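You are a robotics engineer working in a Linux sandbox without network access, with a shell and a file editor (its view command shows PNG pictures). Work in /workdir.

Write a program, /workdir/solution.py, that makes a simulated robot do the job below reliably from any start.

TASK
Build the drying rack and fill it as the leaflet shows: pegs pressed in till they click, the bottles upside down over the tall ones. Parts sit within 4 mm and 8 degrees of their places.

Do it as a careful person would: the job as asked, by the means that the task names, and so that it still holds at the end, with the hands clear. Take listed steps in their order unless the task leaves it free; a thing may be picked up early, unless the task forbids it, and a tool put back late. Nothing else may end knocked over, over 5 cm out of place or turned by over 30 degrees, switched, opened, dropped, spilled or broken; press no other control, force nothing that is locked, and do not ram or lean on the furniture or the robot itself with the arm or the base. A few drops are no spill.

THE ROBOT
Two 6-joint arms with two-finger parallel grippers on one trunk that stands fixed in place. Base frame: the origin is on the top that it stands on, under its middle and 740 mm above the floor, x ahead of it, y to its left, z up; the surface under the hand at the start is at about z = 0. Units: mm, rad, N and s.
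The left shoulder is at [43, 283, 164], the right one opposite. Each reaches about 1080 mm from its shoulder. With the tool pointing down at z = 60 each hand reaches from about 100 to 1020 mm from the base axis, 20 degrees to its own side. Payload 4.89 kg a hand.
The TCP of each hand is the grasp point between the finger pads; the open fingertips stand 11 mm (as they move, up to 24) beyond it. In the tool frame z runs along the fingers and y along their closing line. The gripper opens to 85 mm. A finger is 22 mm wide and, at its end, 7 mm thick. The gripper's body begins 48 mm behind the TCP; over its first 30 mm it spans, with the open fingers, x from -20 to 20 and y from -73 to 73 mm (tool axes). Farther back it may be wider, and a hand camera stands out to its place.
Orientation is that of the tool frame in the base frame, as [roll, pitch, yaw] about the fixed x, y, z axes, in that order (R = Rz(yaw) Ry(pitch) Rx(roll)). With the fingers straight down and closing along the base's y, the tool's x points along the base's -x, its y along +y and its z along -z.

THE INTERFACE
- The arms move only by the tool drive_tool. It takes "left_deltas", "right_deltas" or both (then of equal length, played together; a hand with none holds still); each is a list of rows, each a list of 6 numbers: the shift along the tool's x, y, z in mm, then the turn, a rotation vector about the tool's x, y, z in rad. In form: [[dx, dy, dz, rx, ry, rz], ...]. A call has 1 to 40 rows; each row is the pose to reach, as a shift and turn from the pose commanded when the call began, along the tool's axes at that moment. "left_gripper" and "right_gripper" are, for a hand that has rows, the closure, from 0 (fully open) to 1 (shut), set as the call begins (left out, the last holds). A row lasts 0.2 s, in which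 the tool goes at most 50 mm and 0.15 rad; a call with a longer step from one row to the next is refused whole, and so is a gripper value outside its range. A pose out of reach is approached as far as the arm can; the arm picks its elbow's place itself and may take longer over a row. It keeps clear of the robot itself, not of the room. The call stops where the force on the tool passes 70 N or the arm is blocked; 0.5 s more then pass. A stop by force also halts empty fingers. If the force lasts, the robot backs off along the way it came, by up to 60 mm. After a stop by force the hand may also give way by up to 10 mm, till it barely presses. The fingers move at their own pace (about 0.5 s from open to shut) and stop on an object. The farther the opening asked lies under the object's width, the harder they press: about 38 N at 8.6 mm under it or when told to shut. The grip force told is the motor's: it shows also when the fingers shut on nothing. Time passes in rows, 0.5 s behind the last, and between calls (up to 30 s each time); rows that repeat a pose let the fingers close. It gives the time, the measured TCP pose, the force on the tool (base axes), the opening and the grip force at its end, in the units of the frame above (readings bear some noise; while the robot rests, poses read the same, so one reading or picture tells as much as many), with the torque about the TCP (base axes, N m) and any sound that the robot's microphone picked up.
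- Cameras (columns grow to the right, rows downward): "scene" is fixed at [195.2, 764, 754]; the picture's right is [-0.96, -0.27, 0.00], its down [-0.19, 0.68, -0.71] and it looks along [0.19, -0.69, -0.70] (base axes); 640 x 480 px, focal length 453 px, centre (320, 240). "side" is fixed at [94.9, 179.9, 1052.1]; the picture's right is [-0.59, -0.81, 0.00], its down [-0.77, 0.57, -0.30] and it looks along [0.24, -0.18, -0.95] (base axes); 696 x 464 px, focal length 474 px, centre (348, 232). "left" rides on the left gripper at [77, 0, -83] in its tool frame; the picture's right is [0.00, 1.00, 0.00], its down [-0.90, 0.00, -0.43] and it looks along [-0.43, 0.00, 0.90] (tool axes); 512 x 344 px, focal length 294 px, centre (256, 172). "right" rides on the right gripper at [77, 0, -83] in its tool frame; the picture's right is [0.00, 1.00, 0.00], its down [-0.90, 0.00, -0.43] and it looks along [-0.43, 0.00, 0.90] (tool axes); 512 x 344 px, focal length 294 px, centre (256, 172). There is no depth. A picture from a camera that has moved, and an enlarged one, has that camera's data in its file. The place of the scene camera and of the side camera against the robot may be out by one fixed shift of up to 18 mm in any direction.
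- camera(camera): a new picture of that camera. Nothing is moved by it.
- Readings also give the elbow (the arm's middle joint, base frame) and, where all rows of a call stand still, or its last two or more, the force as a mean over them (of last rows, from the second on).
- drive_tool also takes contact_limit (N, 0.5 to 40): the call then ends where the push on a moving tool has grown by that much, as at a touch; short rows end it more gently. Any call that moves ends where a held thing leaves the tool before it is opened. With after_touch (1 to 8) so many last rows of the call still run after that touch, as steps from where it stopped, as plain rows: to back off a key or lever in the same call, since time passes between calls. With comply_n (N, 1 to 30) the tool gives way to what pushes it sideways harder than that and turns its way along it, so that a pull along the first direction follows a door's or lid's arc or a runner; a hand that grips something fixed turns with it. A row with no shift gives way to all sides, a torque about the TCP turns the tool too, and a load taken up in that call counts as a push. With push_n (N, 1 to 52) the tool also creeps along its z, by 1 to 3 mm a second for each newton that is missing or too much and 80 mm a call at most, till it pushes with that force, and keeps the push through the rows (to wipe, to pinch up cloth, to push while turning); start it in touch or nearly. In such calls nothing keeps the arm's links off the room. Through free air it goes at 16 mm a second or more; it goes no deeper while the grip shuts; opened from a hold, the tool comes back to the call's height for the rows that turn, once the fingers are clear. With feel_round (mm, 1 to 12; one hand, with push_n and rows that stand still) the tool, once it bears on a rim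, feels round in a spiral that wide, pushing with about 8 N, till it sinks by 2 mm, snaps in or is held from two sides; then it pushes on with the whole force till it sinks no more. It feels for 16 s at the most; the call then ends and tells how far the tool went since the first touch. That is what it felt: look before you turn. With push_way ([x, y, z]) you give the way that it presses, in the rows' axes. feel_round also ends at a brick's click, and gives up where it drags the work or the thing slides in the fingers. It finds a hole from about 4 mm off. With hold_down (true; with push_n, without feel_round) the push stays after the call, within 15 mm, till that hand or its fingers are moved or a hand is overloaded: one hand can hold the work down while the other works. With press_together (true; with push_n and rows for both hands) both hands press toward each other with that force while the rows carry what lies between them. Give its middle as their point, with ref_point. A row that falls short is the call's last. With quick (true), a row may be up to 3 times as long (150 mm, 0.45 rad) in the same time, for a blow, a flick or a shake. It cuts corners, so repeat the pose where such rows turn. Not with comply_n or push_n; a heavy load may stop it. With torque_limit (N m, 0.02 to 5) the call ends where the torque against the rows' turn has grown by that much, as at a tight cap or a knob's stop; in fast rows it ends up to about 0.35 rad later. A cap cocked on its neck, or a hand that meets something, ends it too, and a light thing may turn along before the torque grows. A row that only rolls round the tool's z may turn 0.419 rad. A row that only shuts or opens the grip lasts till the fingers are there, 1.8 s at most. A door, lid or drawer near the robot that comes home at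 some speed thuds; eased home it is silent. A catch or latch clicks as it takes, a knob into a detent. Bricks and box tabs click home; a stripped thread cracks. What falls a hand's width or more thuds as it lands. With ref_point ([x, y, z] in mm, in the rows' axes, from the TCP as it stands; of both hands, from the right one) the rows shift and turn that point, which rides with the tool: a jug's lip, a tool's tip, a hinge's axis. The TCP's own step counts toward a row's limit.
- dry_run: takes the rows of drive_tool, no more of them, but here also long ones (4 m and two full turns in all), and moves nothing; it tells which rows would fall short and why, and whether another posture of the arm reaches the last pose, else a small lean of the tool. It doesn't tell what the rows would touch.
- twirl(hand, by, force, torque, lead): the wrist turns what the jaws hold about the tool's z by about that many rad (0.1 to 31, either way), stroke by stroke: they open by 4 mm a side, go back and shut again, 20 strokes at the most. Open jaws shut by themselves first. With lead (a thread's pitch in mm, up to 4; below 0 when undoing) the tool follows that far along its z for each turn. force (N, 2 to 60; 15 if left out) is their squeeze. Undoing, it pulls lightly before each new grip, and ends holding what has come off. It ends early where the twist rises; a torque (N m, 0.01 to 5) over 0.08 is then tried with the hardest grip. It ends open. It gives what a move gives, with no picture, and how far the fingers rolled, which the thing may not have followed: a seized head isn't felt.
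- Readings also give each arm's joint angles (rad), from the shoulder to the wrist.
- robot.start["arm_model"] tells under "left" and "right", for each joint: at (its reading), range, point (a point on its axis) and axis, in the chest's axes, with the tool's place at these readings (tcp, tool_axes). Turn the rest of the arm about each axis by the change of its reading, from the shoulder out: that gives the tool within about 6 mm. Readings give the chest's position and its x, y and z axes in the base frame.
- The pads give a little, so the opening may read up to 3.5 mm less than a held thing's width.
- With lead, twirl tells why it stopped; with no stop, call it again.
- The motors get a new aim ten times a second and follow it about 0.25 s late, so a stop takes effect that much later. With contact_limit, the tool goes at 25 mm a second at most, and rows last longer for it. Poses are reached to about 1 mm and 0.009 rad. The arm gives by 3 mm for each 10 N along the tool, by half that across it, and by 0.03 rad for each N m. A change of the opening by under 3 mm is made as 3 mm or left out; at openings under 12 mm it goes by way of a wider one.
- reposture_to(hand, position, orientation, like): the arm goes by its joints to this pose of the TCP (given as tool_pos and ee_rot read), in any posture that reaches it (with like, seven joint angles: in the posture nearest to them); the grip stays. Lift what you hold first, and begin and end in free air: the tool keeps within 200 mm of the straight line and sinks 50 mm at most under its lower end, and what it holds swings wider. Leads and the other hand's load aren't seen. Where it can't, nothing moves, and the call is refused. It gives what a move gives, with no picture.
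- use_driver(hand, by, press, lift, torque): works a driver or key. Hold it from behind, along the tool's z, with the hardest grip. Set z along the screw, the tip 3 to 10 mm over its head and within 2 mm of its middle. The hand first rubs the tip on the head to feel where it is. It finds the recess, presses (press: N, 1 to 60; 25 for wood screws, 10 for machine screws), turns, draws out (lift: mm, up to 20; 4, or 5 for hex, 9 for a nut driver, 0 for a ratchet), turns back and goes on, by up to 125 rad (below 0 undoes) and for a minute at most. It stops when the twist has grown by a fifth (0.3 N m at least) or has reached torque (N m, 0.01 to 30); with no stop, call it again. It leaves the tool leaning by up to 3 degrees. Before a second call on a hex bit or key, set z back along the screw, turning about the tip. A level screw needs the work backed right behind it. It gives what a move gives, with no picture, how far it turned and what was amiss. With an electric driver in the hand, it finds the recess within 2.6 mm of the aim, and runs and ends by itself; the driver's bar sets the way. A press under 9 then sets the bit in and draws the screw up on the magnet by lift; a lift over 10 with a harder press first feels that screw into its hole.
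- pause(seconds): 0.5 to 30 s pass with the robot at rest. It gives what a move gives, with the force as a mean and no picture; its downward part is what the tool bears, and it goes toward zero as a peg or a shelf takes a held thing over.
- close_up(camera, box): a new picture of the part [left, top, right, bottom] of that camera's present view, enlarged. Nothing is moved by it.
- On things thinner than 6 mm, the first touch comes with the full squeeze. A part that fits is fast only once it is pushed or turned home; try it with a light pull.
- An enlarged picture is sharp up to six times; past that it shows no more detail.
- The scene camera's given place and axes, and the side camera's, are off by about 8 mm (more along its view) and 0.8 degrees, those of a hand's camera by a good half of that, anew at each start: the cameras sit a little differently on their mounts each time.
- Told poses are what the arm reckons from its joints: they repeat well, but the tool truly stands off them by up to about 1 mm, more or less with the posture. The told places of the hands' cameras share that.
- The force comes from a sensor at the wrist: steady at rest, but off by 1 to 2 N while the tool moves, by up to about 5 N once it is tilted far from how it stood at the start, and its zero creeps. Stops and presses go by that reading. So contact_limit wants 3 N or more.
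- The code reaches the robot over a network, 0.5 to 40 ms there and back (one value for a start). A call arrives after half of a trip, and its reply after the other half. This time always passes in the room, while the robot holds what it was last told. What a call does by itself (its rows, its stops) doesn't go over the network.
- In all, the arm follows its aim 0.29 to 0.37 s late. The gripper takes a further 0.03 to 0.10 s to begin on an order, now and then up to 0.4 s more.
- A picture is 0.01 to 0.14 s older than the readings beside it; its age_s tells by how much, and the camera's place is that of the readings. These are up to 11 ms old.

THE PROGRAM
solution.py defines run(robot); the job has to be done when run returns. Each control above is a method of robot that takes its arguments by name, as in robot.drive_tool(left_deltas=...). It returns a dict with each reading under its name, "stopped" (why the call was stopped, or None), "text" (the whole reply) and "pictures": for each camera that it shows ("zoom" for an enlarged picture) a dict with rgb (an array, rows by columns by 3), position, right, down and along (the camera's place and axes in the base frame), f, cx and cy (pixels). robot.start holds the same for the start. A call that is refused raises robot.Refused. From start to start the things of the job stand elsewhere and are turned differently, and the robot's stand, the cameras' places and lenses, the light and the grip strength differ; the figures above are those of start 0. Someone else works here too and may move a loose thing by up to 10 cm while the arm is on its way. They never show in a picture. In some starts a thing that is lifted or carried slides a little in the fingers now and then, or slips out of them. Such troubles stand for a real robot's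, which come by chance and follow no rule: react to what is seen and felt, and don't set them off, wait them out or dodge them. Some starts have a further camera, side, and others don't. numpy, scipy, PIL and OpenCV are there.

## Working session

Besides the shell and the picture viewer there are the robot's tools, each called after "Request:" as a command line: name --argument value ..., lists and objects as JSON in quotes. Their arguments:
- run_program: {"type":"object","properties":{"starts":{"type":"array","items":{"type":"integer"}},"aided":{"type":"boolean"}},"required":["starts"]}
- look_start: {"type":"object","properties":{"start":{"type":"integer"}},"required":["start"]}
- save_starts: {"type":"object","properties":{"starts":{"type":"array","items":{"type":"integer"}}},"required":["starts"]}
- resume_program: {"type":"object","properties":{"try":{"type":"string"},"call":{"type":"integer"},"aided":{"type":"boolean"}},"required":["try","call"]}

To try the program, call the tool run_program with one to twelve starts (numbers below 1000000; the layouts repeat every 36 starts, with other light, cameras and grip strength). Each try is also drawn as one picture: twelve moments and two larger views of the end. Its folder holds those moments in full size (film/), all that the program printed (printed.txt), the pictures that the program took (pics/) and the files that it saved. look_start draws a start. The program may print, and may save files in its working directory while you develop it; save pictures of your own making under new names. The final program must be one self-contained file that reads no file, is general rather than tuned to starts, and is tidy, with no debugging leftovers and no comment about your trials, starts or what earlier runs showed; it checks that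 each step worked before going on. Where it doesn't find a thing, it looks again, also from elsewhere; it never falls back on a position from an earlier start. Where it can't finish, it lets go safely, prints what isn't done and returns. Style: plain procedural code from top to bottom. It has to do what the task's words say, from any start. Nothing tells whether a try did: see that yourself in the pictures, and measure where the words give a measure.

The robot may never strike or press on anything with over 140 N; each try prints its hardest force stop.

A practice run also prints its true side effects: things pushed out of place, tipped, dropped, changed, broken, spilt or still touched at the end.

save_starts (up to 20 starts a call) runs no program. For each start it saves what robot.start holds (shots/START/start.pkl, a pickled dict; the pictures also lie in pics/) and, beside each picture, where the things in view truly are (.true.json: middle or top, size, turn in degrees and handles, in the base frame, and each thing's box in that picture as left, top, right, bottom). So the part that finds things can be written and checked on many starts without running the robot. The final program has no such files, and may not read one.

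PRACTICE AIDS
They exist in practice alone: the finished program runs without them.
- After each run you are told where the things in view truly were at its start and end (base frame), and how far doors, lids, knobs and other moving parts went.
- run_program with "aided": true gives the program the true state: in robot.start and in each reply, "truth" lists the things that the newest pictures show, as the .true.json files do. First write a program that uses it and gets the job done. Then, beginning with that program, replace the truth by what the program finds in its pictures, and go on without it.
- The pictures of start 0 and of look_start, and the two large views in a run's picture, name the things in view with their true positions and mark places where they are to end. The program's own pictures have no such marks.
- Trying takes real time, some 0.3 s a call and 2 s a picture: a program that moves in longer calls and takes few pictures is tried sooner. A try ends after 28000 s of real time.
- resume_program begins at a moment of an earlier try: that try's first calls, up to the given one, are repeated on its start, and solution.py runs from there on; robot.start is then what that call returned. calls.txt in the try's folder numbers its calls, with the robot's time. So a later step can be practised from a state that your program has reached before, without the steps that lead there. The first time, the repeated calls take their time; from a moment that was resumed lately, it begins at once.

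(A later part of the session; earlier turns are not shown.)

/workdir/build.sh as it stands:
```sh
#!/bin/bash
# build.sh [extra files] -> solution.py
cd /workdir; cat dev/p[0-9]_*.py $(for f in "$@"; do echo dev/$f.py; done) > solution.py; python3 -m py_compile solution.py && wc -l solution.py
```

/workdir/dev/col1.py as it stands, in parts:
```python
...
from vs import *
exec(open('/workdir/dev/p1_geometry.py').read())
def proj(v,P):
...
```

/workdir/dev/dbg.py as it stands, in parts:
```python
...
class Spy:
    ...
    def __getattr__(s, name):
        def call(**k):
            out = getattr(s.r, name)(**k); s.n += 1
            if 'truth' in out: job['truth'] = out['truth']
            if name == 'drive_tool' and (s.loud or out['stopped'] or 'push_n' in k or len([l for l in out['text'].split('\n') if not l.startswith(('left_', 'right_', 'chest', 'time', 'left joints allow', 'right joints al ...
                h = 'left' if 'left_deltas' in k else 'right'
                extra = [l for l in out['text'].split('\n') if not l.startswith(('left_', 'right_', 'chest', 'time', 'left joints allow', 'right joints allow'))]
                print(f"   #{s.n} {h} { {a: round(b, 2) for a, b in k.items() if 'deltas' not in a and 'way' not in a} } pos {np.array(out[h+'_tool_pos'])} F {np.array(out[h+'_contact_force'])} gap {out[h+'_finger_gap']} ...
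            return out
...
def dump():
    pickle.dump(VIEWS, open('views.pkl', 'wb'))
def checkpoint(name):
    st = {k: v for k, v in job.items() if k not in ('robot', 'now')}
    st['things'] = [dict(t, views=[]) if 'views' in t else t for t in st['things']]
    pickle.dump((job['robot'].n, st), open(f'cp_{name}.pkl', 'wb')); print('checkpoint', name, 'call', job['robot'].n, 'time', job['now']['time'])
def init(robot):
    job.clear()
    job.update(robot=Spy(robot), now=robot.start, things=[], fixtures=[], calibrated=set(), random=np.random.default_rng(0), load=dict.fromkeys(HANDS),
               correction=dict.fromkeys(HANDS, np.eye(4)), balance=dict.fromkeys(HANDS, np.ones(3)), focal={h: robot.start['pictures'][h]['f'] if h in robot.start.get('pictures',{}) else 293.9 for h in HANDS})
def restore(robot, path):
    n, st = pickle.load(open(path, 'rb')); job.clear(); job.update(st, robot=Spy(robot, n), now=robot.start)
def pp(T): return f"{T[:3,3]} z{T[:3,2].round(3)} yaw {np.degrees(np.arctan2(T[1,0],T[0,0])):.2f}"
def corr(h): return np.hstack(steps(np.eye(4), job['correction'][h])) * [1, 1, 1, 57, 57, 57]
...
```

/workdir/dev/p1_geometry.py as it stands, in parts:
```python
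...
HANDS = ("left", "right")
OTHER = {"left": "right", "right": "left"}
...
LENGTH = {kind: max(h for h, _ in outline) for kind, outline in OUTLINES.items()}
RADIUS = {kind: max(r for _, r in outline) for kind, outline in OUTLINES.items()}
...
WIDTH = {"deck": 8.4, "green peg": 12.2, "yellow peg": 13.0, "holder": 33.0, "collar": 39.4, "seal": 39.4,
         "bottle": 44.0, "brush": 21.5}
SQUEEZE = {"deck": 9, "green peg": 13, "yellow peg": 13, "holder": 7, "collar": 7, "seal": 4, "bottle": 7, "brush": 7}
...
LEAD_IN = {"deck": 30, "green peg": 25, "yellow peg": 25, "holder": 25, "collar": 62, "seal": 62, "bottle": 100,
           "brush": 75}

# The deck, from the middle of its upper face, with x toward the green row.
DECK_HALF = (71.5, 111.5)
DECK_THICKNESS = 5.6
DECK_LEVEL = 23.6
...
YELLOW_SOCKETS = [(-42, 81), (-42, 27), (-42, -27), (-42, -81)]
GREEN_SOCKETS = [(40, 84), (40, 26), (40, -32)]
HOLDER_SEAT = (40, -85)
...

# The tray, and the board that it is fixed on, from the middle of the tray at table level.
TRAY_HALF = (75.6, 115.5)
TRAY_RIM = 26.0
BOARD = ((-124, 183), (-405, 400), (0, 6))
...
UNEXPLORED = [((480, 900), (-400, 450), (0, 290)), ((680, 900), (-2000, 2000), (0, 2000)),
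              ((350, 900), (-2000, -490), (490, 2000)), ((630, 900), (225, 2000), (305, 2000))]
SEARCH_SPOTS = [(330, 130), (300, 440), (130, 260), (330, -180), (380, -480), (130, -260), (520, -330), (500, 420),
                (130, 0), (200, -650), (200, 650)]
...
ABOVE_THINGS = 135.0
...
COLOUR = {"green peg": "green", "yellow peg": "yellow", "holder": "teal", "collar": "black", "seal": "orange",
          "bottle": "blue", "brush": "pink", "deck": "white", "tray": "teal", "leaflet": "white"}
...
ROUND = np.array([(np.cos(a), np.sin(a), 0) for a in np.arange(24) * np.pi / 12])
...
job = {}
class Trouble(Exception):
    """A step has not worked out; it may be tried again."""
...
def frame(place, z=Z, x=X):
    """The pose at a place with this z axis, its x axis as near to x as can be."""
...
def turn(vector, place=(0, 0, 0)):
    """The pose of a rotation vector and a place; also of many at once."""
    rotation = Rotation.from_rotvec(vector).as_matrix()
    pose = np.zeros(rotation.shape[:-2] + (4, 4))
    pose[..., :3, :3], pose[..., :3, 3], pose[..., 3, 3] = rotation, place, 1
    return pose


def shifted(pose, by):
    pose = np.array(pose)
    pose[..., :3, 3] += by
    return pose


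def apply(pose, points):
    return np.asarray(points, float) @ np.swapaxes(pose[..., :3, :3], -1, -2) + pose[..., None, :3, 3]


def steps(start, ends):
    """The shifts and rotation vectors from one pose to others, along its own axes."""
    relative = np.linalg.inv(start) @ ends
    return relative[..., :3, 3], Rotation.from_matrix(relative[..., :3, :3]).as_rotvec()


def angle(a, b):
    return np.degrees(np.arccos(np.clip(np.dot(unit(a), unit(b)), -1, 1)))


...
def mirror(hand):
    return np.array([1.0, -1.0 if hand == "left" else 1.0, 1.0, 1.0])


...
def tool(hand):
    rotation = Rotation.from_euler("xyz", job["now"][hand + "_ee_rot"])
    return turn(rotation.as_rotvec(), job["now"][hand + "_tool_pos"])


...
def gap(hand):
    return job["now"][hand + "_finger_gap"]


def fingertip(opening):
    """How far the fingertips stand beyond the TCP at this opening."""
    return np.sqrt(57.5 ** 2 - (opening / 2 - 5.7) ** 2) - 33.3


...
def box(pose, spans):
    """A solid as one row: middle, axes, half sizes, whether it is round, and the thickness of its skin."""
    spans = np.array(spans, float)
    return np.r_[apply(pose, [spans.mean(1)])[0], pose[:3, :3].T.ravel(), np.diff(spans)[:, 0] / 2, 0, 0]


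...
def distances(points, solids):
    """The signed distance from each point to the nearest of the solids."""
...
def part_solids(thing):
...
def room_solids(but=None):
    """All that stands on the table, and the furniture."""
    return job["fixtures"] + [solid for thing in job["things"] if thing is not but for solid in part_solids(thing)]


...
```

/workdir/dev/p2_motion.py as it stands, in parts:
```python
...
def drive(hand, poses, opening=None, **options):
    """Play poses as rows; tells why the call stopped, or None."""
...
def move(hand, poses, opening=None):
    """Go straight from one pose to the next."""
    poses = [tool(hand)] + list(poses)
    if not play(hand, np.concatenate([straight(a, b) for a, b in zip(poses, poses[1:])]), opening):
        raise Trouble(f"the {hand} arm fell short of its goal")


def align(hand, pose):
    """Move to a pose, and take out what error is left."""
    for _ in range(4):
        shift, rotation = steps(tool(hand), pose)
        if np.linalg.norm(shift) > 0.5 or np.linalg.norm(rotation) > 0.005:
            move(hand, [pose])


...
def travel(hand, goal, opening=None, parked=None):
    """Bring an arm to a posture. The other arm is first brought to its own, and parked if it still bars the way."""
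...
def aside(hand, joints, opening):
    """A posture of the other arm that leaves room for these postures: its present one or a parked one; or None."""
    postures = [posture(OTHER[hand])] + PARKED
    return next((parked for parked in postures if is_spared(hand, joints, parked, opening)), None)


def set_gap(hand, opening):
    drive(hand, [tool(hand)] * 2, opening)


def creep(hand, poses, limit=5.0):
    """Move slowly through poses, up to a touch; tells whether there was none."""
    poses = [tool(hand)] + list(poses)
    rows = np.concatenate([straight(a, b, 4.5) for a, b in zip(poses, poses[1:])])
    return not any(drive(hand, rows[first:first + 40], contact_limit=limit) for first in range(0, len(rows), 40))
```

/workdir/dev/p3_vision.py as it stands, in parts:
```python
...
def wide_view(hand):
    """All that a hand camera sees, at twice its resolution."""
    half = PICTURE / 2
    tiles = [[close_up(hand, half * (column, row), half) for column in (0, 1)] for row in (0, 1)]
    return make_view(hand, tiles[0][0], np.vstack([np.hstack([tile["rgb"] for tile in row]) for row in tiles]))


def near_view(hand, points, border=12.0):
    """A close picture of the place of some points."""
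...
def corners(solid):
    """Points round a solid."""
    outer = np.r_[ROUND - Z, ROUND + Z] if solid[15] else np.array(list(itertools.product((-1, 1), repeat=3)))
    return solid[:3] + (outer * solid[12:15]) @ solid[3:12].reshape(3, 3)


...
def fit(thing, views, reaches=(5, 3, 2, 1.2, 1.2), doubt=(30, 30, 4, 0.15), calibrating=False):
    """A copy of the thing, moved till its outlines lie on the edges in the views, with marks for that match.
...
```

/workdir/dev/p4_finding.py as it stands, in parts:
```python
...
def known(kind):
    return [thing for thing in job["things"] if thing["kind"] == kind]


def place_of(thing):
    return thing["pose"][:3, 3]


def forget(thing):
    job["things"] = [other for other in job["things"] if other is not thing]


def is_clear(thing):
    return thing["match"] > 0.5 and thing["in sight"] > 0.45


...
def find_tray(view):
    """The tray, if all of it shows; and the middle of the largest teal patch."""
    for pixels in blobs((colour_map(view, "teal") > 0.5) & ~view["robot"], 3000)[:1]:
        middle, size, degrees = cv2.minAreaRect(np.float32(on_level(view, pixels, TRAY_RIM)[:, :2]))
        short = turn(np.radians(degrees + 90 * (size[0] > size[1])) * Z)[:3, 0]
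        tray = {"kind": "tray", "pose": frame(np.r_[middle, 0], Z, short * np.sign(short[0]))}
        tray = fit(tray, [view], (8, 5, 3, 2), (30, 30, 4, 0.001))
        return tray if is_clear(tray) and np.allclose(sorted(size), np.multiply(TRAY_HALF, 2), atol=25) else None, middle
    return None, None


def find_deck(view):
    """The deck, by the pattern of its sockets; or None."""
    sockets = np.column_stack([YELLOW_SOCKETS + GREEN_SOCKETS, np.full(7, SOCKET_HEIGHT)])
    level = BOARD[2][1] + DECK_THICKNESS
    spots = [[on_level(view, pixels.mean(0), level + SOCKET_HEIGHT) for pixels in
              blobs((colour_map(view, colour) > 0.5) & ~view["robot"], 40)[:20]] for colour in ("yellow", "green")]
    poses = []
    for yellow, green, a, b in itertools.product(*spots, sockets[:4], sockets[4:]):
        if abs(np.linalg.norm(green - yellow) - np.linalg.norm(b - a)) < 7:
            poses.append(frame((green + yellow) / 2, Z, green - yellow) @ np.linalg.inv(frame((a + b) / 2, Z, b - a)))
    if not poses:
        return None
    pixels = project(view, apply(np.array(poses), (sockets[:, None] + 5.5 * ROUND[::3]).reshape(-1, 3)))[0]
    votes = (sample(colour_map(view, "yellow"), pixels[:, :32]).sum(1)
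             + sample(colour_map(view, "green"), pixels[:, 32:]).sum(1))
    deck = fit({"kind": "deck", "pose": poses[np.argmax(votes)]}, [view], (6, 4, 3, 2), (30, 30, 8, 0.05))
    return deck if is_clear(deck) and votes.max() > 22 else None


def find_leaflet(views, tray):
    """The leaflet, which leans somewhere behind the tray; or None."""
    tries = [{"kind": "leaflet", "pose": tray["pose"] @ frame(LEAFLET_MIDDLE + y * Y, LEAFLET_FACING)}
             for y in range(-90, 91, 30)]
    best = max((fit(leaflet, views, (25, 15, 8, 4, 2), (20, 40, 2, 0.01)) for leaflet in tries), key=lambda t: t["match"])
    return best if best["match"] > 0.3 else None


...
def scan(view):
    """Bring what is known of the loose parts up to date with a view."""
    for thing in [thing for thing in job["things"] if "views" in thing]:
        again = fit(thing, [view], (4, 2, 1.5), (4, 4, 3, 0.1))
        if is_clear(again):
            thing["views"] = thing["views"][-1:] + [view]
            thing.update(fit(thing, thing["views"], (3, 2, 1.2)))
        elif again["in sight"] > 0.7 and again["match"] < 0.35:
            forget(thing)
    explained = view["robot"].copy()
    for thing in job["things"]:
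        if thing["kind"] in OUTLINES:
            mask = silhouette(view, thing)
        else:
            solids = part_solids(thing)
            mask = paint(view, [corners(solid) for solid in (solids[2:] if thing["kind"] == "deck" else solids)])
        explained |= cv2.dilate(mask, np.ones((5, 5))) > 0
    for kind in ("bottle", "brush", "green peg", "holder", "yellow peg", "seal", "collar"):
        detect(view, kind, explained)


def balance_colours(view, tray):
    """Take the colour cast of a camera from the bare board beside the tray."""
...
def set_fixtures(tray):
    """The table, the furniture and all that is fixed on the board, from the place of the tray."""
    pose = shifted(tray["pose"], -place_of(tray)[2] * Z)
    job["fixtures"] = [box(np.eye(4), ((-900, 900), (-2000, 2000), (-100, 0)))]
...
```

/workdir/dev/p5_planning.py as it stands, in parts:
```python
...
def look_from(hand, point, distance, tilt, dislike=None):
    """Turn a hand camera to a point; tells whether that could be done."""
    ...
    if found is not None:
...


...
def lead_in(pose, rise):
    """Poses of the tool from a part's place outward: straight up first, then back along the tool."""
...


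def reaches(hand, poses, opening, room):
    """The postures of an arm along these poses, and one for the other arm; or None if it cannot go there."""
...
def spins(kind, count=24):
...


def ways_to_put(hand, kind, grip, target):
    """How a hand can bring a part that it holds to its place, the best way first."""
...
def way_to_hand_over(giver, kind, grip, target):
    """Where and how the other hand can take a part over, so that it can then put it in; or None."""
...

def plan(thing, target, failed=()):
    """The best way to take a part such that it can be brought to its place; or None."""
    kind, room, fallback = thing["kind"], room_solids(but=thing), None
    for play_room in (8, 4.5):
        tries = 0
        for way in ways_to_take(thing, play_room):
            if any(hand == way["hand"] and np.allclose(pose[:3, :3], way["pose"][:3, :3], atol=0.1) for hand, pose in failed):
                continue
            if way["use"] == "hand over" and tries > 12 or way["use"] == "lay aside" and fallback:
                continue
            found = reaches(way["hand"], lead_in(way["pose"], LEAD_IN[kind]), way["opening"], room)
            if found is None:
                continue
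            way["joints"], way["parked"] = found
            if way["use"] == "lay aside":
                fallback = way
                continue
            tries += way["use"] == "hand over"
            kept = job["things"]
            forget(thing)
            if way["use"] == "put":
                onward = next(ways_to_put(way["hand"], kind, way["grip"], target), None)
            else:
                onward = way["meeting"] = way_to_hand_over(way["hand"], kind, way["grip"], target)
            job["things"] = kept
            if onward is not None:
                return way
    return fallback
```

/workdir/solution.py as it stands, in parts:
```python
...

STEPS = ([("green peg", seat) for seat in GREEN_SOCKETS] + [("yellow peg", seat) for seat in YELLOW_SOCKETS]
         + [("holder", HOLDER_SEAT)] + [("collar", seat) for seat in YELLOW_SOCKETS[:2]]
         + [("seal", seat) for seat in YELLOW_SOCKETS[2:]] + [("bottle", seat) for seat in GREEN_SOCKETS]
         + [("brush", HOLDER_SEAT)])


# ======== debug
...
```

```bash
cd /workdir; python3 - <<'E'
p='dev/p4_finding.py'; s=open(p).read()
s=s.replace('''    """Bring what is known of the loose parts up to date with a view."""
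    for thing in [thing for thing in job["things"] if "views" in thing]:
''','''    """Bring what is known of the loose parts up to date with a view. Till a camera is calibrated, it only
    serves to find the deck."""
    for thing in loose() if view["hand"] in job["calibrated"] else ():
''')
s=s.replace('''    explained = view["robot"].copy()
''','''    deck = None if known("deck") else find_deck(view)
    if deck is not None:
        job["things"].append(dict(deck, views=[]))
    if view["hand"] not in job["calibrated"] or not known("deck"):
        return
    explained = view["robot"].copy()
''')
s=s.replace('''def place_of(thing):''','''def loose(kind=None):
    """The parts that are not yet in their places."""
    return [thing for thing in job["things"] if "views" in thing and kind in (None, thing["kind"])]


def place_of(thing):''')
s=s.replace('(6, 4, 3, 2), (30, 30, 8, 0.05))','(8, 6, 4, 3, 2), (30, 30, 15, 0.15))')
open(p,'w').write(s)
E
cat > dev/p6_handling.py <<'E'


# ---------------------------------------------------------------- looking round

def look_at(hand, thing):
    if thing["kind"] == "deck":
        return wide_view(hand)
    return near_view(hand, corners(part_solids(thing)[0]))


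def unlike(views):
    """A dislike for camera poses that are turned like those of these views."""
    def dislike(lenses):
        turns = [np.linalg.norm(steps(view["mount"], lenses)[1], axis=1) for view in views]
        return 8 * np.maximum(1.6 - np.min(turns, 0), 0) if views else 0
    return dislike


def look_round(tilts=(0, 35)):
    """Scan one part of the table after another, beginning where a part was last lost."""
    for tilt in tilts:
        for x, y in job["lost"][-1:] + SEARCH_SPOTS:
            if any(look_from(hand, (x, y, 0), 430, tilt) and not scan(wide_view(hand))
                   for hand in (HANDS if y > 0 else HANDS[::-1])):
                yield


def look_from_the_side(hand, thing):
    axis = thing["pose"][:3, 2]
    if look_from(hand, place_of(thing), 230, 35, lambda lenses: 6 * np.abs(lenses[:, :3, 2] @ axis)):
        scan(wide_view(hand))


def find_workplace():
    """Find the tray with both cameras, and from it the board, the furniture and the leaflet."""
    job["fixtures"] = [box(np.eye(4), spans) for spans in UNEXPLORED]
    views, trays = [], []
    for hand in HANDS:
        spots = [(330, -mirror(hand)[1] * y) for y in (150, 0, -150, 350, -350)]
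        while spots:
            if look_from(hand, np.r_[spots.pop(0), 0], 500, 0):
                view = wide_view(hand)
                tray = find_tray(view)
                if tray is not None:
                    balance_colours(view, tray)
                    views.append(view)
                    trays.append(tray)
                    break
    if not trays:
        raise Trouble("the tray was not found")
    tray = fit(trays[0], views, (10, 6, 4), (30, 30, 4, 0.001))
    tray["pose"][2, 3] = 0
    set_fixtures(tray)
    job["things"] = [tray]
    leaflet = find_leaflet(views, tray)
    if leaflet is None:
        job["fixtures"].append(box(tray["pose"], ((205, 410), (-330, 330), (0, 285))))
    else:
        job["things"].append(leaflet)
    for view in views:
        scan(view)


def calibrate(hand):
    """Learn how a camera sits on its mount from views of the deck from all round."""
    deck, views, before = known("deck")[0], [], job["correction"][hand]
    for distance, tilt in ((250, 0), (250, 30), (250, 30), (380, 0), (250, 30), (300, 15), (280, 30)):
        if look_from(hand, place_of(deck), distance, tilt, unlike(views)):
            views.append(wide_view(hand))
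        if len(views) > 3:
            doubt = (30, 30, 10, 0.05) if "views" in deck else (30, 30, 0.25, 0.001)
            found = fit(deck, views, (12, 10, 8, 5, 3, 2, 1.2, 1.2), doubt, calibrating=True)
            views = [view for view in views if fit(found, [view], (1.2,))["match"] > 0.65]
            if len(views) > 3:
                deck.update(found)
                job["calibrated"].add(hand)
                return
            job["correction"][hand] = before
    if "views" in deck:
        forget(deck)
    raise Trouble(f"the {hand} camera could not be calibrated")


def measure_tray(hand):
    tray = known("tray")[0]
    for distance in (300, 350, 400):
        if look_from(hand, place_of(tray), distance, 0):
            found = fit(tray, [wide_view(hand)], (12, 8, 5, 3, 2, 1.2), (30, 30, 0.1, 0.001))
            if is_clear(found):
                tray.update(found)
                set_fixtures(tray)
                return


# ---------------------------------------------------------------- handling

def held(hand):
    load = job["load"][hand]
    return {"kind": load["kind"], "pose": tool(hand) @ load["grip"]}


def carried_over(pose, old, new):
    """A pose that goes along with a part from its old pose to its new one, but not with a spin of a round part."""
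    ends = [thing["pose"] for thing in (old, new)]
    if new["kind"] != "deck":
        ends[1] = frame(ends[1][:3, 3], ends[1][:3, 2], ends[0][:3, 0])
    return ends[1] @ np.linalg.inv(ends[0]) @ pose


def agrees(one, other, mm, degrees):
    """Whether two poses of a part are that near to each other."""
    shift, rotation = steps(one["pose"], other["pose"])
    apart = angle(one["pose"][:3, 2], other["pose"][:3, 2])
    return np.linalg.norm(shift) < mm and (np.degrees(np.linalg.norm(rotation)) if one["kind"] == "deck" else apart) < degrees


def is_gripped(hand, kind):
    return -min(SQUEEZE[kind] - 0.5, 4.5) < gap(hand) - WIDTH[kind] < 3


def close_on(hand, pose, kind):
    """Shut the fingers if they have reached their pose; tells whether they hold the part."""
    if np.linalg.norm((tool(hand) - pose)[:3, 3]) > 3:
        return False
    set_gap(hand, max(WIDTH[kind] - SQUEEZE[kind], 0))
    return is_gripped(hand, kind)


def note_grip(hand, thing):
    """Note how a hand holds a part, which the pads have brought into the middle between them."""
    grip = np.linalg.inv(tool(hand)) @ thing["pose"]
    if thing["kind"] != "deck":
        grip = frame(grip[:3, 3] * (1, 0, 1), grip[:3, 2] * (1, 0, 1))
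    job["load"][hand] = {"kind": thing["kind"], "grip": grip}


def check_hold(hand):
    part = held(hand)
    if not is_gripped(hand, part["kind"]):
        job["load"][hand] = None
        job["lost"].append(place_of(part)[:2])
        raise Trouble(f"the {part['kind']} has slipped out of the {hand} hand")


def find_in_hand(hand, views):
    """The part that a hand holds, wherever it may have slid between the pads; or None."""
    expected, pivot = held(hand), tool(hand) @ turn(0 * Z, 12 * Z)
    best = fit(expected, views, (6, 4, 3, 2, 1.2, 1.2), (10, 10, 10, 0.2))
    for swing, slide in itertools.product((0, -0.3, 0.3, -0.6, 0.6), (0, 10, 20)):
        if best["match"] > 0.7:
            break
        pose = shifted(pivot @ turn(swing * Y) @ np.linalg.inv(pivot) @ expected["pose"], -slide * Z)
        found = fit(dict(expected, pose=pose), views, (8, 6, 4, 3, 2, 1.2, 1.2), (10, 10, 10, 0.2))
        best = max(best, found, key=lambda thing: thing["match"])
    return best if best["match"] > 0.5 else None


def check_grip(hand, closely=False):
    """Make sure that a part has not slid in the fingers. If in doubt, the other hand looks at it from the side."""
    check_hold(hand)
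    expected, watcher = held(hand), OTHER[hand]
    views = [look_at(hand, expected)]
    found = fit(expected, views, (4, 2, 1.2, 1.2), (2, 2, 2, 0.05))
    if expected["kind"] != "deck":
        if not closely and found["match"] > 0.55 and agrees(expected, found, 1.3, 1.5):
            return
        across = tool(hand)[:3, 1]
        if look_from(watcher, place_of(expected), 220, 65, lambda lenses: -8 * np.abs(lenses[:, :3, 2] @ across)):
            views.append(near_view(watcher, corners(part_solids(expected)[0]), 30))
    found = find_in_hand(hand, views)
    if found is None:
        lay_aside(hand)
        raise Trouble(f"it is not clear how the {expected['kind']} lies in the {hand} hand")
    note_grip(hand, found)
    if not agrees(expected, held(hand), 2.5, 3):
        raise Trouble(f"the {expected['kind']} has slid in the {hand} hand")


def choose(kind, target):
    """A loose part of a kind, and the way to take it; the table is searched if none is known."""
    for _ in itertools.chain([None], look_round()):
        last_resort = None
        for thing in sorted(loose(kind), key=lambda thing: np.linalg.norm(place_of(thing) - target[:3, 3])):
            way = plan(thing, target, job["missed"])
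            if way is not None and way["use"] != "lay aside":
                return thing, way
            last_resort = last_resort or way and (thing, way)
        if last_resort:
            return last_resort
    raise Trouble(f"no {kind} was found that can be taken")


def take(kind, seat):
    """Pick up a part of a kind."""
    thing, way = choose(kind, place_for(kind, seat))
    for _ in range(4):
        seen, hand = thing, way["hand"]
        if hand not in job["calibrated"]:
            calibrate(hand)
            measure_tray(hand)
        look_from_the_side(hand, thing)
        thing, way = choose(kind, place_for(kind, seat))
        if thing is seen and way["hand"] == hand:
            break
    hand, pose = way["hand"], way["pose"]
    travel(hand, way["joints"][-1], way["opening"], way["parked"])
    planned, views = dict(thing), [view for view in thing["views"] if view["hand"] == hand][-1:]
    for is_near in (False, True):
        path = lead_in(pose, LEAD_IN[kind])
        halfway = np.argmax(np.linalg.norm((path - pose)[:, :3, 3], axis=1) > 45)
        if is_near:
            creep(hand, path[:halfway - 1:-1])
        views.append(look_at(hand, thing))
        if fit(thing, views[-1:], (4, 2, 1.5), (4, 4, 3, 0.1))["match"] < 0.5:
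            forget(thing)
            job["lost"].append(place_of(thing)[:2])
            raise Trouble(f"the {kind} is no longer where it was")
        thing.update(fit(thing, views, (3, 2, 1.2, 1.2)), views=views[-2:])
        pose = carried_over(way["pose"], planned, thing)
    if not agrees(planned, thing, 4, 8):
        raise Trouble(f"the {kind} lies otherwise than it seemed")
    path = lead_in(pose, LEAD_IN[kind])
    align(hand, path[halfway])
    creep(hand, path[halfway - 1::-1])
    if not close_on(hand, pose, kind):
        job["missed"].append((hand, pose))
        set_gap(hand, way["opening"])
        raise Trouble(f"the fingers have missed the {kind}")
    forget(thing)
    note_grip(hand, thing)
    move(hand, lead_in(tool(hand), LEAD_IN[kind])[1:])
    check_grip(hand)


def hand_over(giver, meeting):
    """Pass a part to the other hand."""
    taker, kind = OTHER[giver], job["load"][giver]["kind"]
    travel(giver, meeting["giver"], None, aside(giver, meeting["giver"], gap(giver)))
    travel(taker, meeting["taker"], meeting["opening"])
    check_hold(giver)
    expected = held(giver)
    found = find_in_hand(giver, [look_at(giver, expected), look_at(taker, expected)])
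    if found is None or not agrees(expected, found, 4, 5):
        check_grip(giver, closely=True)
        raise Trouble(f"the {kind} was not clearly seen in the {giver} hand")
    pose = carried_over(tool(giver) @ meeting["relative"], expected, found)
    align(taker, shifted(pose, -55 * pose[:3, 2]))
    creep(taker, [pose])
    if not close_on(taker, pose, kind):
        set_gap(taker, meeting["opening"])
        move(taker, [shifted(pose, -70 * pose[:3, 2])])
        raise Trouble(f"the {taker} hand has missed the {kind}")
    note_grip(taker, found)
    job["load"][giver] = None
    set_gap(giver, meeting["opening"])
    move(giver, [shifted(tool(giver), -70 * tool(giver)[:3, 2])])
    check_grip(taker)


def let_go(hand, opening):
    """Open the fingers and draw them away."""
    kind, job["load"][hand] = job["load"][hand]["kind"], None
    set_gap(hand, opening)
    path = lead_in(tool(hand), LEAD_IN[kind])
    creep(hand, path[1:-3], 15)
    move(hand, path[-3:])


def lay_aside(hand):
    """Put a part down on a free spot, from where it can be taken afresh."""
    part = held(hand)
    way = way_to_lay_aside(hand, part["kind"], job["load"][hand]["grip"])
    if way is None:
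        raise Trouble(f"there is no room to put the {part['kind']} down")
    travel(hand, way["joints"][-1], None, way["parked"])
    creep(hand, list(lead_in(way["pose"], 40)[::-1]) + [shifted(way["pose"], -3 * Z)], 4)
    check_hold(hand)
    part = held(hand)
    let_go(hand, way["opening"])
    job["things"].append(dict(part, views=[]))
    job["lost"].append(place_of(part)[:2])


def place_for(kind, seat):
    """The pose of a part in the finished rack."""
    if kind == "deck":
        return shifted(known("tray")[0]["pose"], DECK_LEVEL * Z)
    return known("deck")[0]["pose"] @ frame((*seat, LENGTH[kind] / 2 + 3 * (kind == "brush")))


def press(hand, force, **options):
    """Push the tool straight down with a force; tells whether a click was heard."""
    drive(hand, [tool(hand)] * 8, push_n=force, push_way=(-tool(hand)[2, :3]).tolist(), **options)
    return any(sound in job["now"]["text"] for sound in ("snap", "click"))


def press_home(hand):
    """Press ever harder till there is a click, and then ease off; tells whether there was one."""
    clicked = any(press(hand, force) for force in (22, 32, 42, 52))
    press(hand, 3)
    return clicked


def press_on_top(hand, peg):
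    """Press a peg home with the tips of the shut fingers; tells whether it has clicked."""
    top = place_of(peg) + LENGTH[peg["kind"]] / 2 * Z
    for heading in sorted(ROUND, key=lambda heading: -heading @ tool(hand)[:3, 0]):
        path = lead_in(frame(top + fingertip(0) * Z, -Z, heading), 25)
        found = reaches(hand, path, 0.0, room_solids())
        if found is not None:
            set_gap(hand, 0)
            travel(hand, found[0][-1], None, found[1])
            align(hand, path[-4])
            creep(hand, [shifted(path[0], -2 * Z)])
            clicked = press_home(hand)
            move(hand, path[-4:])
            return clicked
    return False


def refit_deck(view):
    """The deck has a little play in the tray."""
    deck = known("deck")[0]
    found = fit(deck, [view], (3, 2, 1.2), (3, 3, 0.1, 0.001))
    if found["match"] > 0.5 and found["in sight"] > 0.2:
        deck.update(found)


def is_seated(part, views):
    """Whether a part shows upright in its place."""
    found = fit(part, views, (4, 2, 1.2, 1.2), (4, 4, 0.3, 0.005))
    return found["match"] > 0.5 and agrees(part, found, 2.8, 3)


def put(hand, seat, way):
    """Bring the part that a hand holds to its place, let it go, and look whether it sits there."""
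    kind = job["load"][hand]["kind"]
    travel(hand, way["joints"][-1], None, way["parked"])
    check_grip(hand, closely=job["load"][hand].get("balked", False))
    if kind != "deck":
        refit_deck(wide_view(hand))
    part = {"kind": kind, "pose": place_for(kind, seat), "seat": seat}
    pose = carried_over(way["pose"], {"pose": way["pose"] @ job["load"][hand]["grip"]}, part)
    path = lead_in(pose, LEAD_IN[kind])

    def height():
        check_hold(hand)
        return place_of(held(hand))[2] - place_of(part)[2]

    move(hand, path[:-5:-1])
    align(hand, path[-4])
    creep(hand, [shifted(pose, -4 * Z)])
    if height() > SEATED[kind] and kind in TIGHT:
        press(hand, 10, feel_round=4)
        press(hand, 3)
    if height() > SEATED[kind]:
        job["load"][hand]["balked"] = True
        move(hand, path[-4:])
        raise Trouble(f"the {kind} does not go into its place")
    clicked = "peg" not in kind or press_home(hand)
    let_go(hand, way["opening"])
    clicked = clicked or press_on_top(hand, part)
    views = [look_at(hand, part)]
    if not (clicked and is_seated(part, views)):
        job["things"].append(dict(part, views=[]))
        job["lost"].append(place_of(part)[:2])
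        raise Trouble(f"the {kind} does not sit as it should")
    job["things"].append(part)


def withdraw():
    """After a trouble, bring the hands up and take note of a part that is lost."""
    for hand in HANDS:
        if job["load"][hand] is not None:
            check_hold(hand)
    for hand in HANDS:
        if tool(hand)[2, 3] < ABOVE_THINGS or job["load"][hand] is None and tool(hand)[2, 3] < 200:
            creep(hand, lead_in(tool(hand), 40)[1:], 15)


def advance(kind, seat):
    """Do the next thing that brings a part of a kind nearer to its seat."""
    hand = next((hand for hand in HANDS if job["load"][hand] is not None), None)
    if hand is None:
        return take(kind, seat)
    load, target = job["load"][hand], place_for(kind, seat)
    if load["kind"] == kind and angle(load["grip"][:3, 2], -Z) < 60:
        way = next(ways_to_put(hand, kind, load["grip"], target), None)
        if way is not None:
            return put(hand, seat, way)
    meeting = way_to_hand_over(hand, kind, load["grip"], target) if load["kind"] == kind != "deck" else None
    return lay_aside(hand) if meeting is None else hand_over(hand, meeting)


def is_placed(kind, seat):
    return any(thing.get("seat") == seat and "views" not in thing for thing in known(kind))


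def install(kind, seat):
    job["missed"], troubled = [], False
    for _ in range(16):
        try:
            if troubled:
                withdraw()
            troubled = False
            advance(kind, seat)
        except Trouble as trouble:
            print(f"{kind}: {trouble}")
            troubled = True
        if is_placed(kind, seat):
            return


def run(robot):
    job.clear()
    job.update(robot=robot, now=robot.start, things=[], fixtures=[], lost=[], missed=[], calibrated=set(),
               load=dict.fromkeys(HANDS), random=np.random.default_rng(0),
               correction=dict.fromkeys(HANDS, np.eye(4)), balance=dict.fromkeys(HANDS, np.ones(3)),
               focal={hand: robot.start["pictures"][hand]["f"] for hand in HANDS})
E
python3 - <<'E'
p='/workdir/dev/p1_geometry.py'; s=open(p).read()
s=s.replace('''
# The deck, from the middle''','''
# How high above its place a part may come to a touch, and the parts that fit too closely to go in by sight alone.
SEATED = {"deck": 2.0, "green peg": 6.9, "yellow peg": 6.9, "holder": 3.0, "collar": 3.5, "seal": 3.5, "bottle": 4.0,
          "brush": 5.0}
TIGHT = ("deck", "green peg", "yellow peg", "holder")

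# The deck, from the middle''',1)
s=s.replace('''
# The tray, and the board''','''STEPS = ([("green peg", seat) for seat in GREEN_SOCKETS] + [("yellow peg", seat) for seat in YELLOW_SOCKETS]
         + [("holder", HOLDER_SEAT)] + [("collar", seat) for seat in YELLOW_SOCKETS[:2]]
         + [("seal", seat) for seat in YELLOW_SOCKETS[2:]] + [("bottle", seat) for seat in GREEN_SOCKETS]
         + [("brush", HOLDER_SEAT)])

# The tray, and the board''',1)
open(p,'w').write(s)
p='/workdir/dev/p4_finding.py'; s=open(p).read()
s=s.replace('''    """The tray, if all of it shows; and the middle of the largest teal patch."""''','''    """The tray, if all of it shows; or None."""''')
s=s.replace("else None, middle\n    return None, None","else None\n    return None")
open(p,'w').write(s)
p='/workdir/dev/p5_planning.py'; s=open(p).read()
s=s.replace('''def plan(thing''','''def way_to_lay_aside(hand, kind, grip):
    """How a hand can put a part down on a free piece of the board, as steadily as its grip allows; or None."""
    room, tray = room_solids(), known("tray")[0]["pose"]
    spots = apply(tray, [(x, y, BOARD[2][1]) for x in range(-70, 141, 15) for y in range(-350, 351, 25)])
    clearance = distances(spots + 12 * Z, [solid for solid in room if solid[2] + solid[14] > 7])
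    half = np.hypot(*DECK_HALF) if kind == "deck" else LENGTH[kind] / 2 + RADIUS[kind]
    spots = spots[np.argsort(np.abs(spots[:, 1]) / 10 - np.minimum(clearance, half + 50))[:12]]
    slopes = {"deck": (90,), "collar": (90, -90), "seal": (90, -90), "holder": (90, -90, 0), "bottle": (90, -90, 0)}
    for slope in np.radians(slopes.get(kind, (0,)) + ((20, -20, 40, -40, 60, -60) if kind != "deck" else ())):
        axes = np.cos(slope) * ROUND[::2] + np.sin(slope) * Z
        parts = np.array([frame(0 * Z, axis, Z if abs(slope) < 1.5 else way) for axis, way in zip(axes, ROUND[::2])])
        poses = (parts[:, None] @ spins(kind, 24 if abs(slope) < 1.5 else 1) @ np.linalg.inv(grip)).reshape(-1, 4, 4)
        poses = poses[np.argsort(poses[:, 2, 2])[:min((poses[:, 2, 2] < -0.55).sum(), 24)]]
        height = DECK_THICKNESS if kind == "deck" else LENGTH[kind] / 2 * abs(np.sin(slope)) + RADIUS[kind] * np.cos(slope)
        for spot, pose in itertools.product(spots, poses):
            pose = shifted(pose, spot + height * Z)
            found = reaches(hand, shifted(lead_in(pose, 40), 2 * Z), WIDTH[kind] + 8, room)
            if found is not None:
                return {"pose": pose, "opening": WIDTH[kind] + 8, "joints": found[0], "parked": found[1]}
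    return None


def plan(thing''')
open(p,'w').write(s)
p='/workdir/dev/dbg.py'; s=open(p).read()
s=s.replace("job.update(robot=Spy(robot), now=robot.start, things=[],","job.update(robot=Spy(robot), now=robot.start, lost=[], missed=[], things=[],")
s=s.replace("job.clear(); job.update(st, robot","job.clear(); job.update(lost=[], missed=[]); job.update(st, robot")
s=s.replace("print(f\"   #{s.n}","log(f\"   #{s.n}").replace("print('checkpoint'","log('checkpoint'")
s+='''
LOG = open('log.txt', 'w')
def log(*a): print(*a, file=LOG, flush=True)
def diff(a, b): return f"d{place_of(b) - place_of(a)} {angle(a['pose'][:3,2], b['pose'][:3,2]):.1f}deg"
def wrap(name, before=None, after=None):
    f = globals()[name]
    def g(*a, **k):
        if before: before(*a, **k)
        r = f(*a, **k)
        if after: after(r, *a, **k)
        return r
    globals()[name] = g
import sys
def _fit_after(r, thing, views, *a, **k):
    who = sys._getframe(2).f_code.co_name
    if who in ('take', 'check_grip', 'find_in_hand', 'is_seated', 'refit_deck', 'calibrate', 'measure_tray', 'inspect'):
        log(f"   fit {who} {thing['kind']} v{[v.get('id') for v in views]} {place_of(r)} {diff(thing, r)} m{r['match']:.2f} s{r['in sight']:.2f}", corr(views[0]['hand']) if who == 'calibrate' else '')
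wrap('fit', after=_fit_after)
wrap('plan', after=lambda w, t, *a: log(f"  plan {t['kind']} {place_of(t)} z{t['pose'][:3,2]} m{t.get('match', 0):.2f}:", w and f"{w['hand']} {w['use']} lean {angle(w['pose'][:3,2], -Z):.0f} pitch {angle(w['grip'][:3,2], -Z):.0f} grip {w['grip'][:3,3]} open {w['opening']}"))
wrap('close_on', after=lambda r, h, pose, kind: log(f"   close {h} {r} err {steps(pose, tool(h))[0]} gap {gap(h)} grip {job['now'][h + '_grip_force']} F {job['now'][h + '_contact_force']}"))
for _n in ('take', 'put', 'hand_over', 'lay_aside', 'press_on_top', 'calibrate', 'look_round'):
    wrap(_n, before=lambda *a, _n=_n, **k: log(f"{_n} {[x for x in a if isinstance(x, (str, tuple))]} #{job['robot'].n} t{job['now']['time']:.0f}"))
wrap('let_go', before=lambda h, o: log(f"   let go at {place_of(held(h))} tilt {angle(held(h)['pose'][:3,2], Z):.1f} lean {angle(tool(h)[:3,2], -Z):.0f} F {job['now'][h + '_contact_force']}"))
wrap('scan', after=lambda r, v: log(f"  scan v{v.get('id')} {v['hand']}", {k: len(loose(k)) for k in COLOUR if loose(k)}))
_print = print
def print(*a, **k):
    if 'file' not in k: _print('!!', *a, f"#{job['robot'].n}", file=LOG, flush=True)
    _print(*a, **k)
'''
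open(p,'w').write(s)
E
cat > dev/e7.py <<'E'
def run(robot):
    init(robot)
    try:
        find_workplace()
        install('deck', (0, 0))
        for hand in HANDS: calibrate(hand)
        for _ in zip(range(8), look_round()): pass
        checkpoint('surveyed')
        for i, (kind, seat) in enumerate(STEPS):
            install(kind, seat); checkpoint(i)
    finally:
        dump()
E
./build.sh dbg e7
```

```text
1730 solution.py
```

Request:
run_program --starts '[24]' --aided true

```text
start 24: the program ran to its end; ended at 578 s after 434 calls; force stops 0; side effects: dr deck is still touched; picture: runs/016_start24/film.png
truly, at the start (base frame, mm): white peg deck middle [410.0, 250.0, 24.0], turned -90.0 degrees; small blue bottle middle [451.0, -223.0, 62.0], turned -92.0 degrees; small blue bottle middle [483.0, -496.0, 21.0], turned 174.0 degrees; small blue bottle middle [473.0, -353.0, 62.0], turned 160.0 degrees; black collar middle [270.0, 292.0, 15.0], turned -74.0 degrees; orange seal middle [315.0, -200.0, 17.0], turned -90.0 degrees; black collar middle [188.0, 190.0, 14.0], turned 88.0 degrees; orange seal middle [315.0, -275.0, 17.0], turned -90.0 degrees; teal brush holder middle [144.0, -278.0, 16.0], turned 86.0 degrees; pink neck brush middle [382.0, -355.0, 70.0], turned -90.0 degrees; tall green peg middle [230.0, -190.0, 51.0], turned -90.0 degrees; tall green peg middle [230.0, -245.0, 51.0], turned -90.0 degrees; tall green peg middle [230.0, -300.0, 51.0], turned -90.0 degrees; short yellow peg middle [177.0, 295.0, 8.0], turned -43.0 degrees; short yellow peg middle [246.0, 235.0, 12.0], turned -142.0 degrees; short yellow peg middle [277.0, 356.0, 12.0], turned -56.0 degrees
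truly, at the end (base frame, mm): white peg deck middle [298.0, -24.0, 151.0], turned -76.0 degrees; small blue bottle middle [451.0, -223.0, 62.0], turned -92.0 degrees; small blue bottle middle [483.0, -496.0, 21.0], turned 174.0 degrees; small blue bottle middle [473.0, -353.0, 62.0], turned 160.0 degrees; black collar middle [270.0, 292.0, 15.0], turned -74.0 degrees; orange seal middle [315.0, -200.0, 17.0], turned -90.0 degrees; black collar middle [188.0, 190.0, 13.0], turned 88.0 degrees; orange seal middle [315.0, -275.0, 17.0], turned -90.0 degrees; teal brush holder middle [144.0, -278.0, 16.0], turned 86.0 degrees; pink neck brush middle [382.0, -355.0, 70.0], turned -90.0 degrees; tall green peg middle [315.0, 67.0, 184.0], turned -60.0 degrees; tall green peg middle [329.0, 11.0, 185.0], turned -45.0 degrees; tall green peg middle [342.0, -46.0, 185.0], turned -65.0 degrees; short yellow peg middle [263.0, -61.0, 161.0], turned 80.0 degrees; short yellow peg middle [250.0, -8.0, 161.0], turned 119.0 degrees; short yellow peg middle [278.0, 356.0, 12.0], turned -56.0 degrees
the yellow peg down
bottle: there is no room to put the yellow peg down
bottle: there is no room to put the yellow peg down
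bottle: there is no room to put the yellow peg down
bottle: there is no room to put the yellow peg down
bottle: there is no room to put the yellow peg down
bottle: there is no room to put the yellow peg down
bottle: there is no room to put the yellow peg down
bottle: there is no room to put the yellow peg down
bottle: there is no room to put the yellow peg down
bottle: there is no room to put the yellow peg down
bottle: there is no room to put the yellow peg down
bottle: there is no room to put the yellow peg down
bottle: there is no room to put the yellow peg down
bottle: there is no room to put the yellow peg down
bottle: there is no room to put the yellow peg down
bottle: there is no room to put the yellow peg down
bottle: there is no room to put the yellow peg down
bottle: there is no room to put the yellow peg down
bottle: there is no room to put the yellow peg down
bottle: there is no room to put the yellow peg down
bottle: there is no room to put the yellow peg down
bottle: there is no room to put the yellow peg down
bottle: there is no room to put the yellow peg down
bottle: there is no room to put the yellow peg down
bottle: there is no room to put the yellow peg down
bottle: there is no room to put the yellow peg down
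bottle: there is no room to put the yellow peg down
bottle: there is no room to put the yellow peg down
bottle: there is no room to put the yellow peg down
bottle: there is no room to put the yellow peg down
bottle: there is no room to put the yellow peg down
bottle: there is no room to put the yellow peg down
brush: there is no room to put the yellow peg down
brush: there is no room to put the yellow peg down
brush: there is no room to put the yellow peg down
brush: there is no room to put the yellow peg down
brush: there is no room to put the yellow peg down
brush: there is no room to put the yellow peg down
brush: there is no room to put the yellow peg down
brush: there is no room to put the yellow peg down
brush: there is no room to put the yellow peg down
brush: there is no room to put the yellow peg down
brush: there is no room to put the yellow peg down
brush: there is no room to put the yellow peg down
brush: there is no room to put the yellow peg down
brush: there is no room to put the yellow peg down
brush: there is no room to put the yellow peg down
brush: there is no room to put the yellow peg down
```

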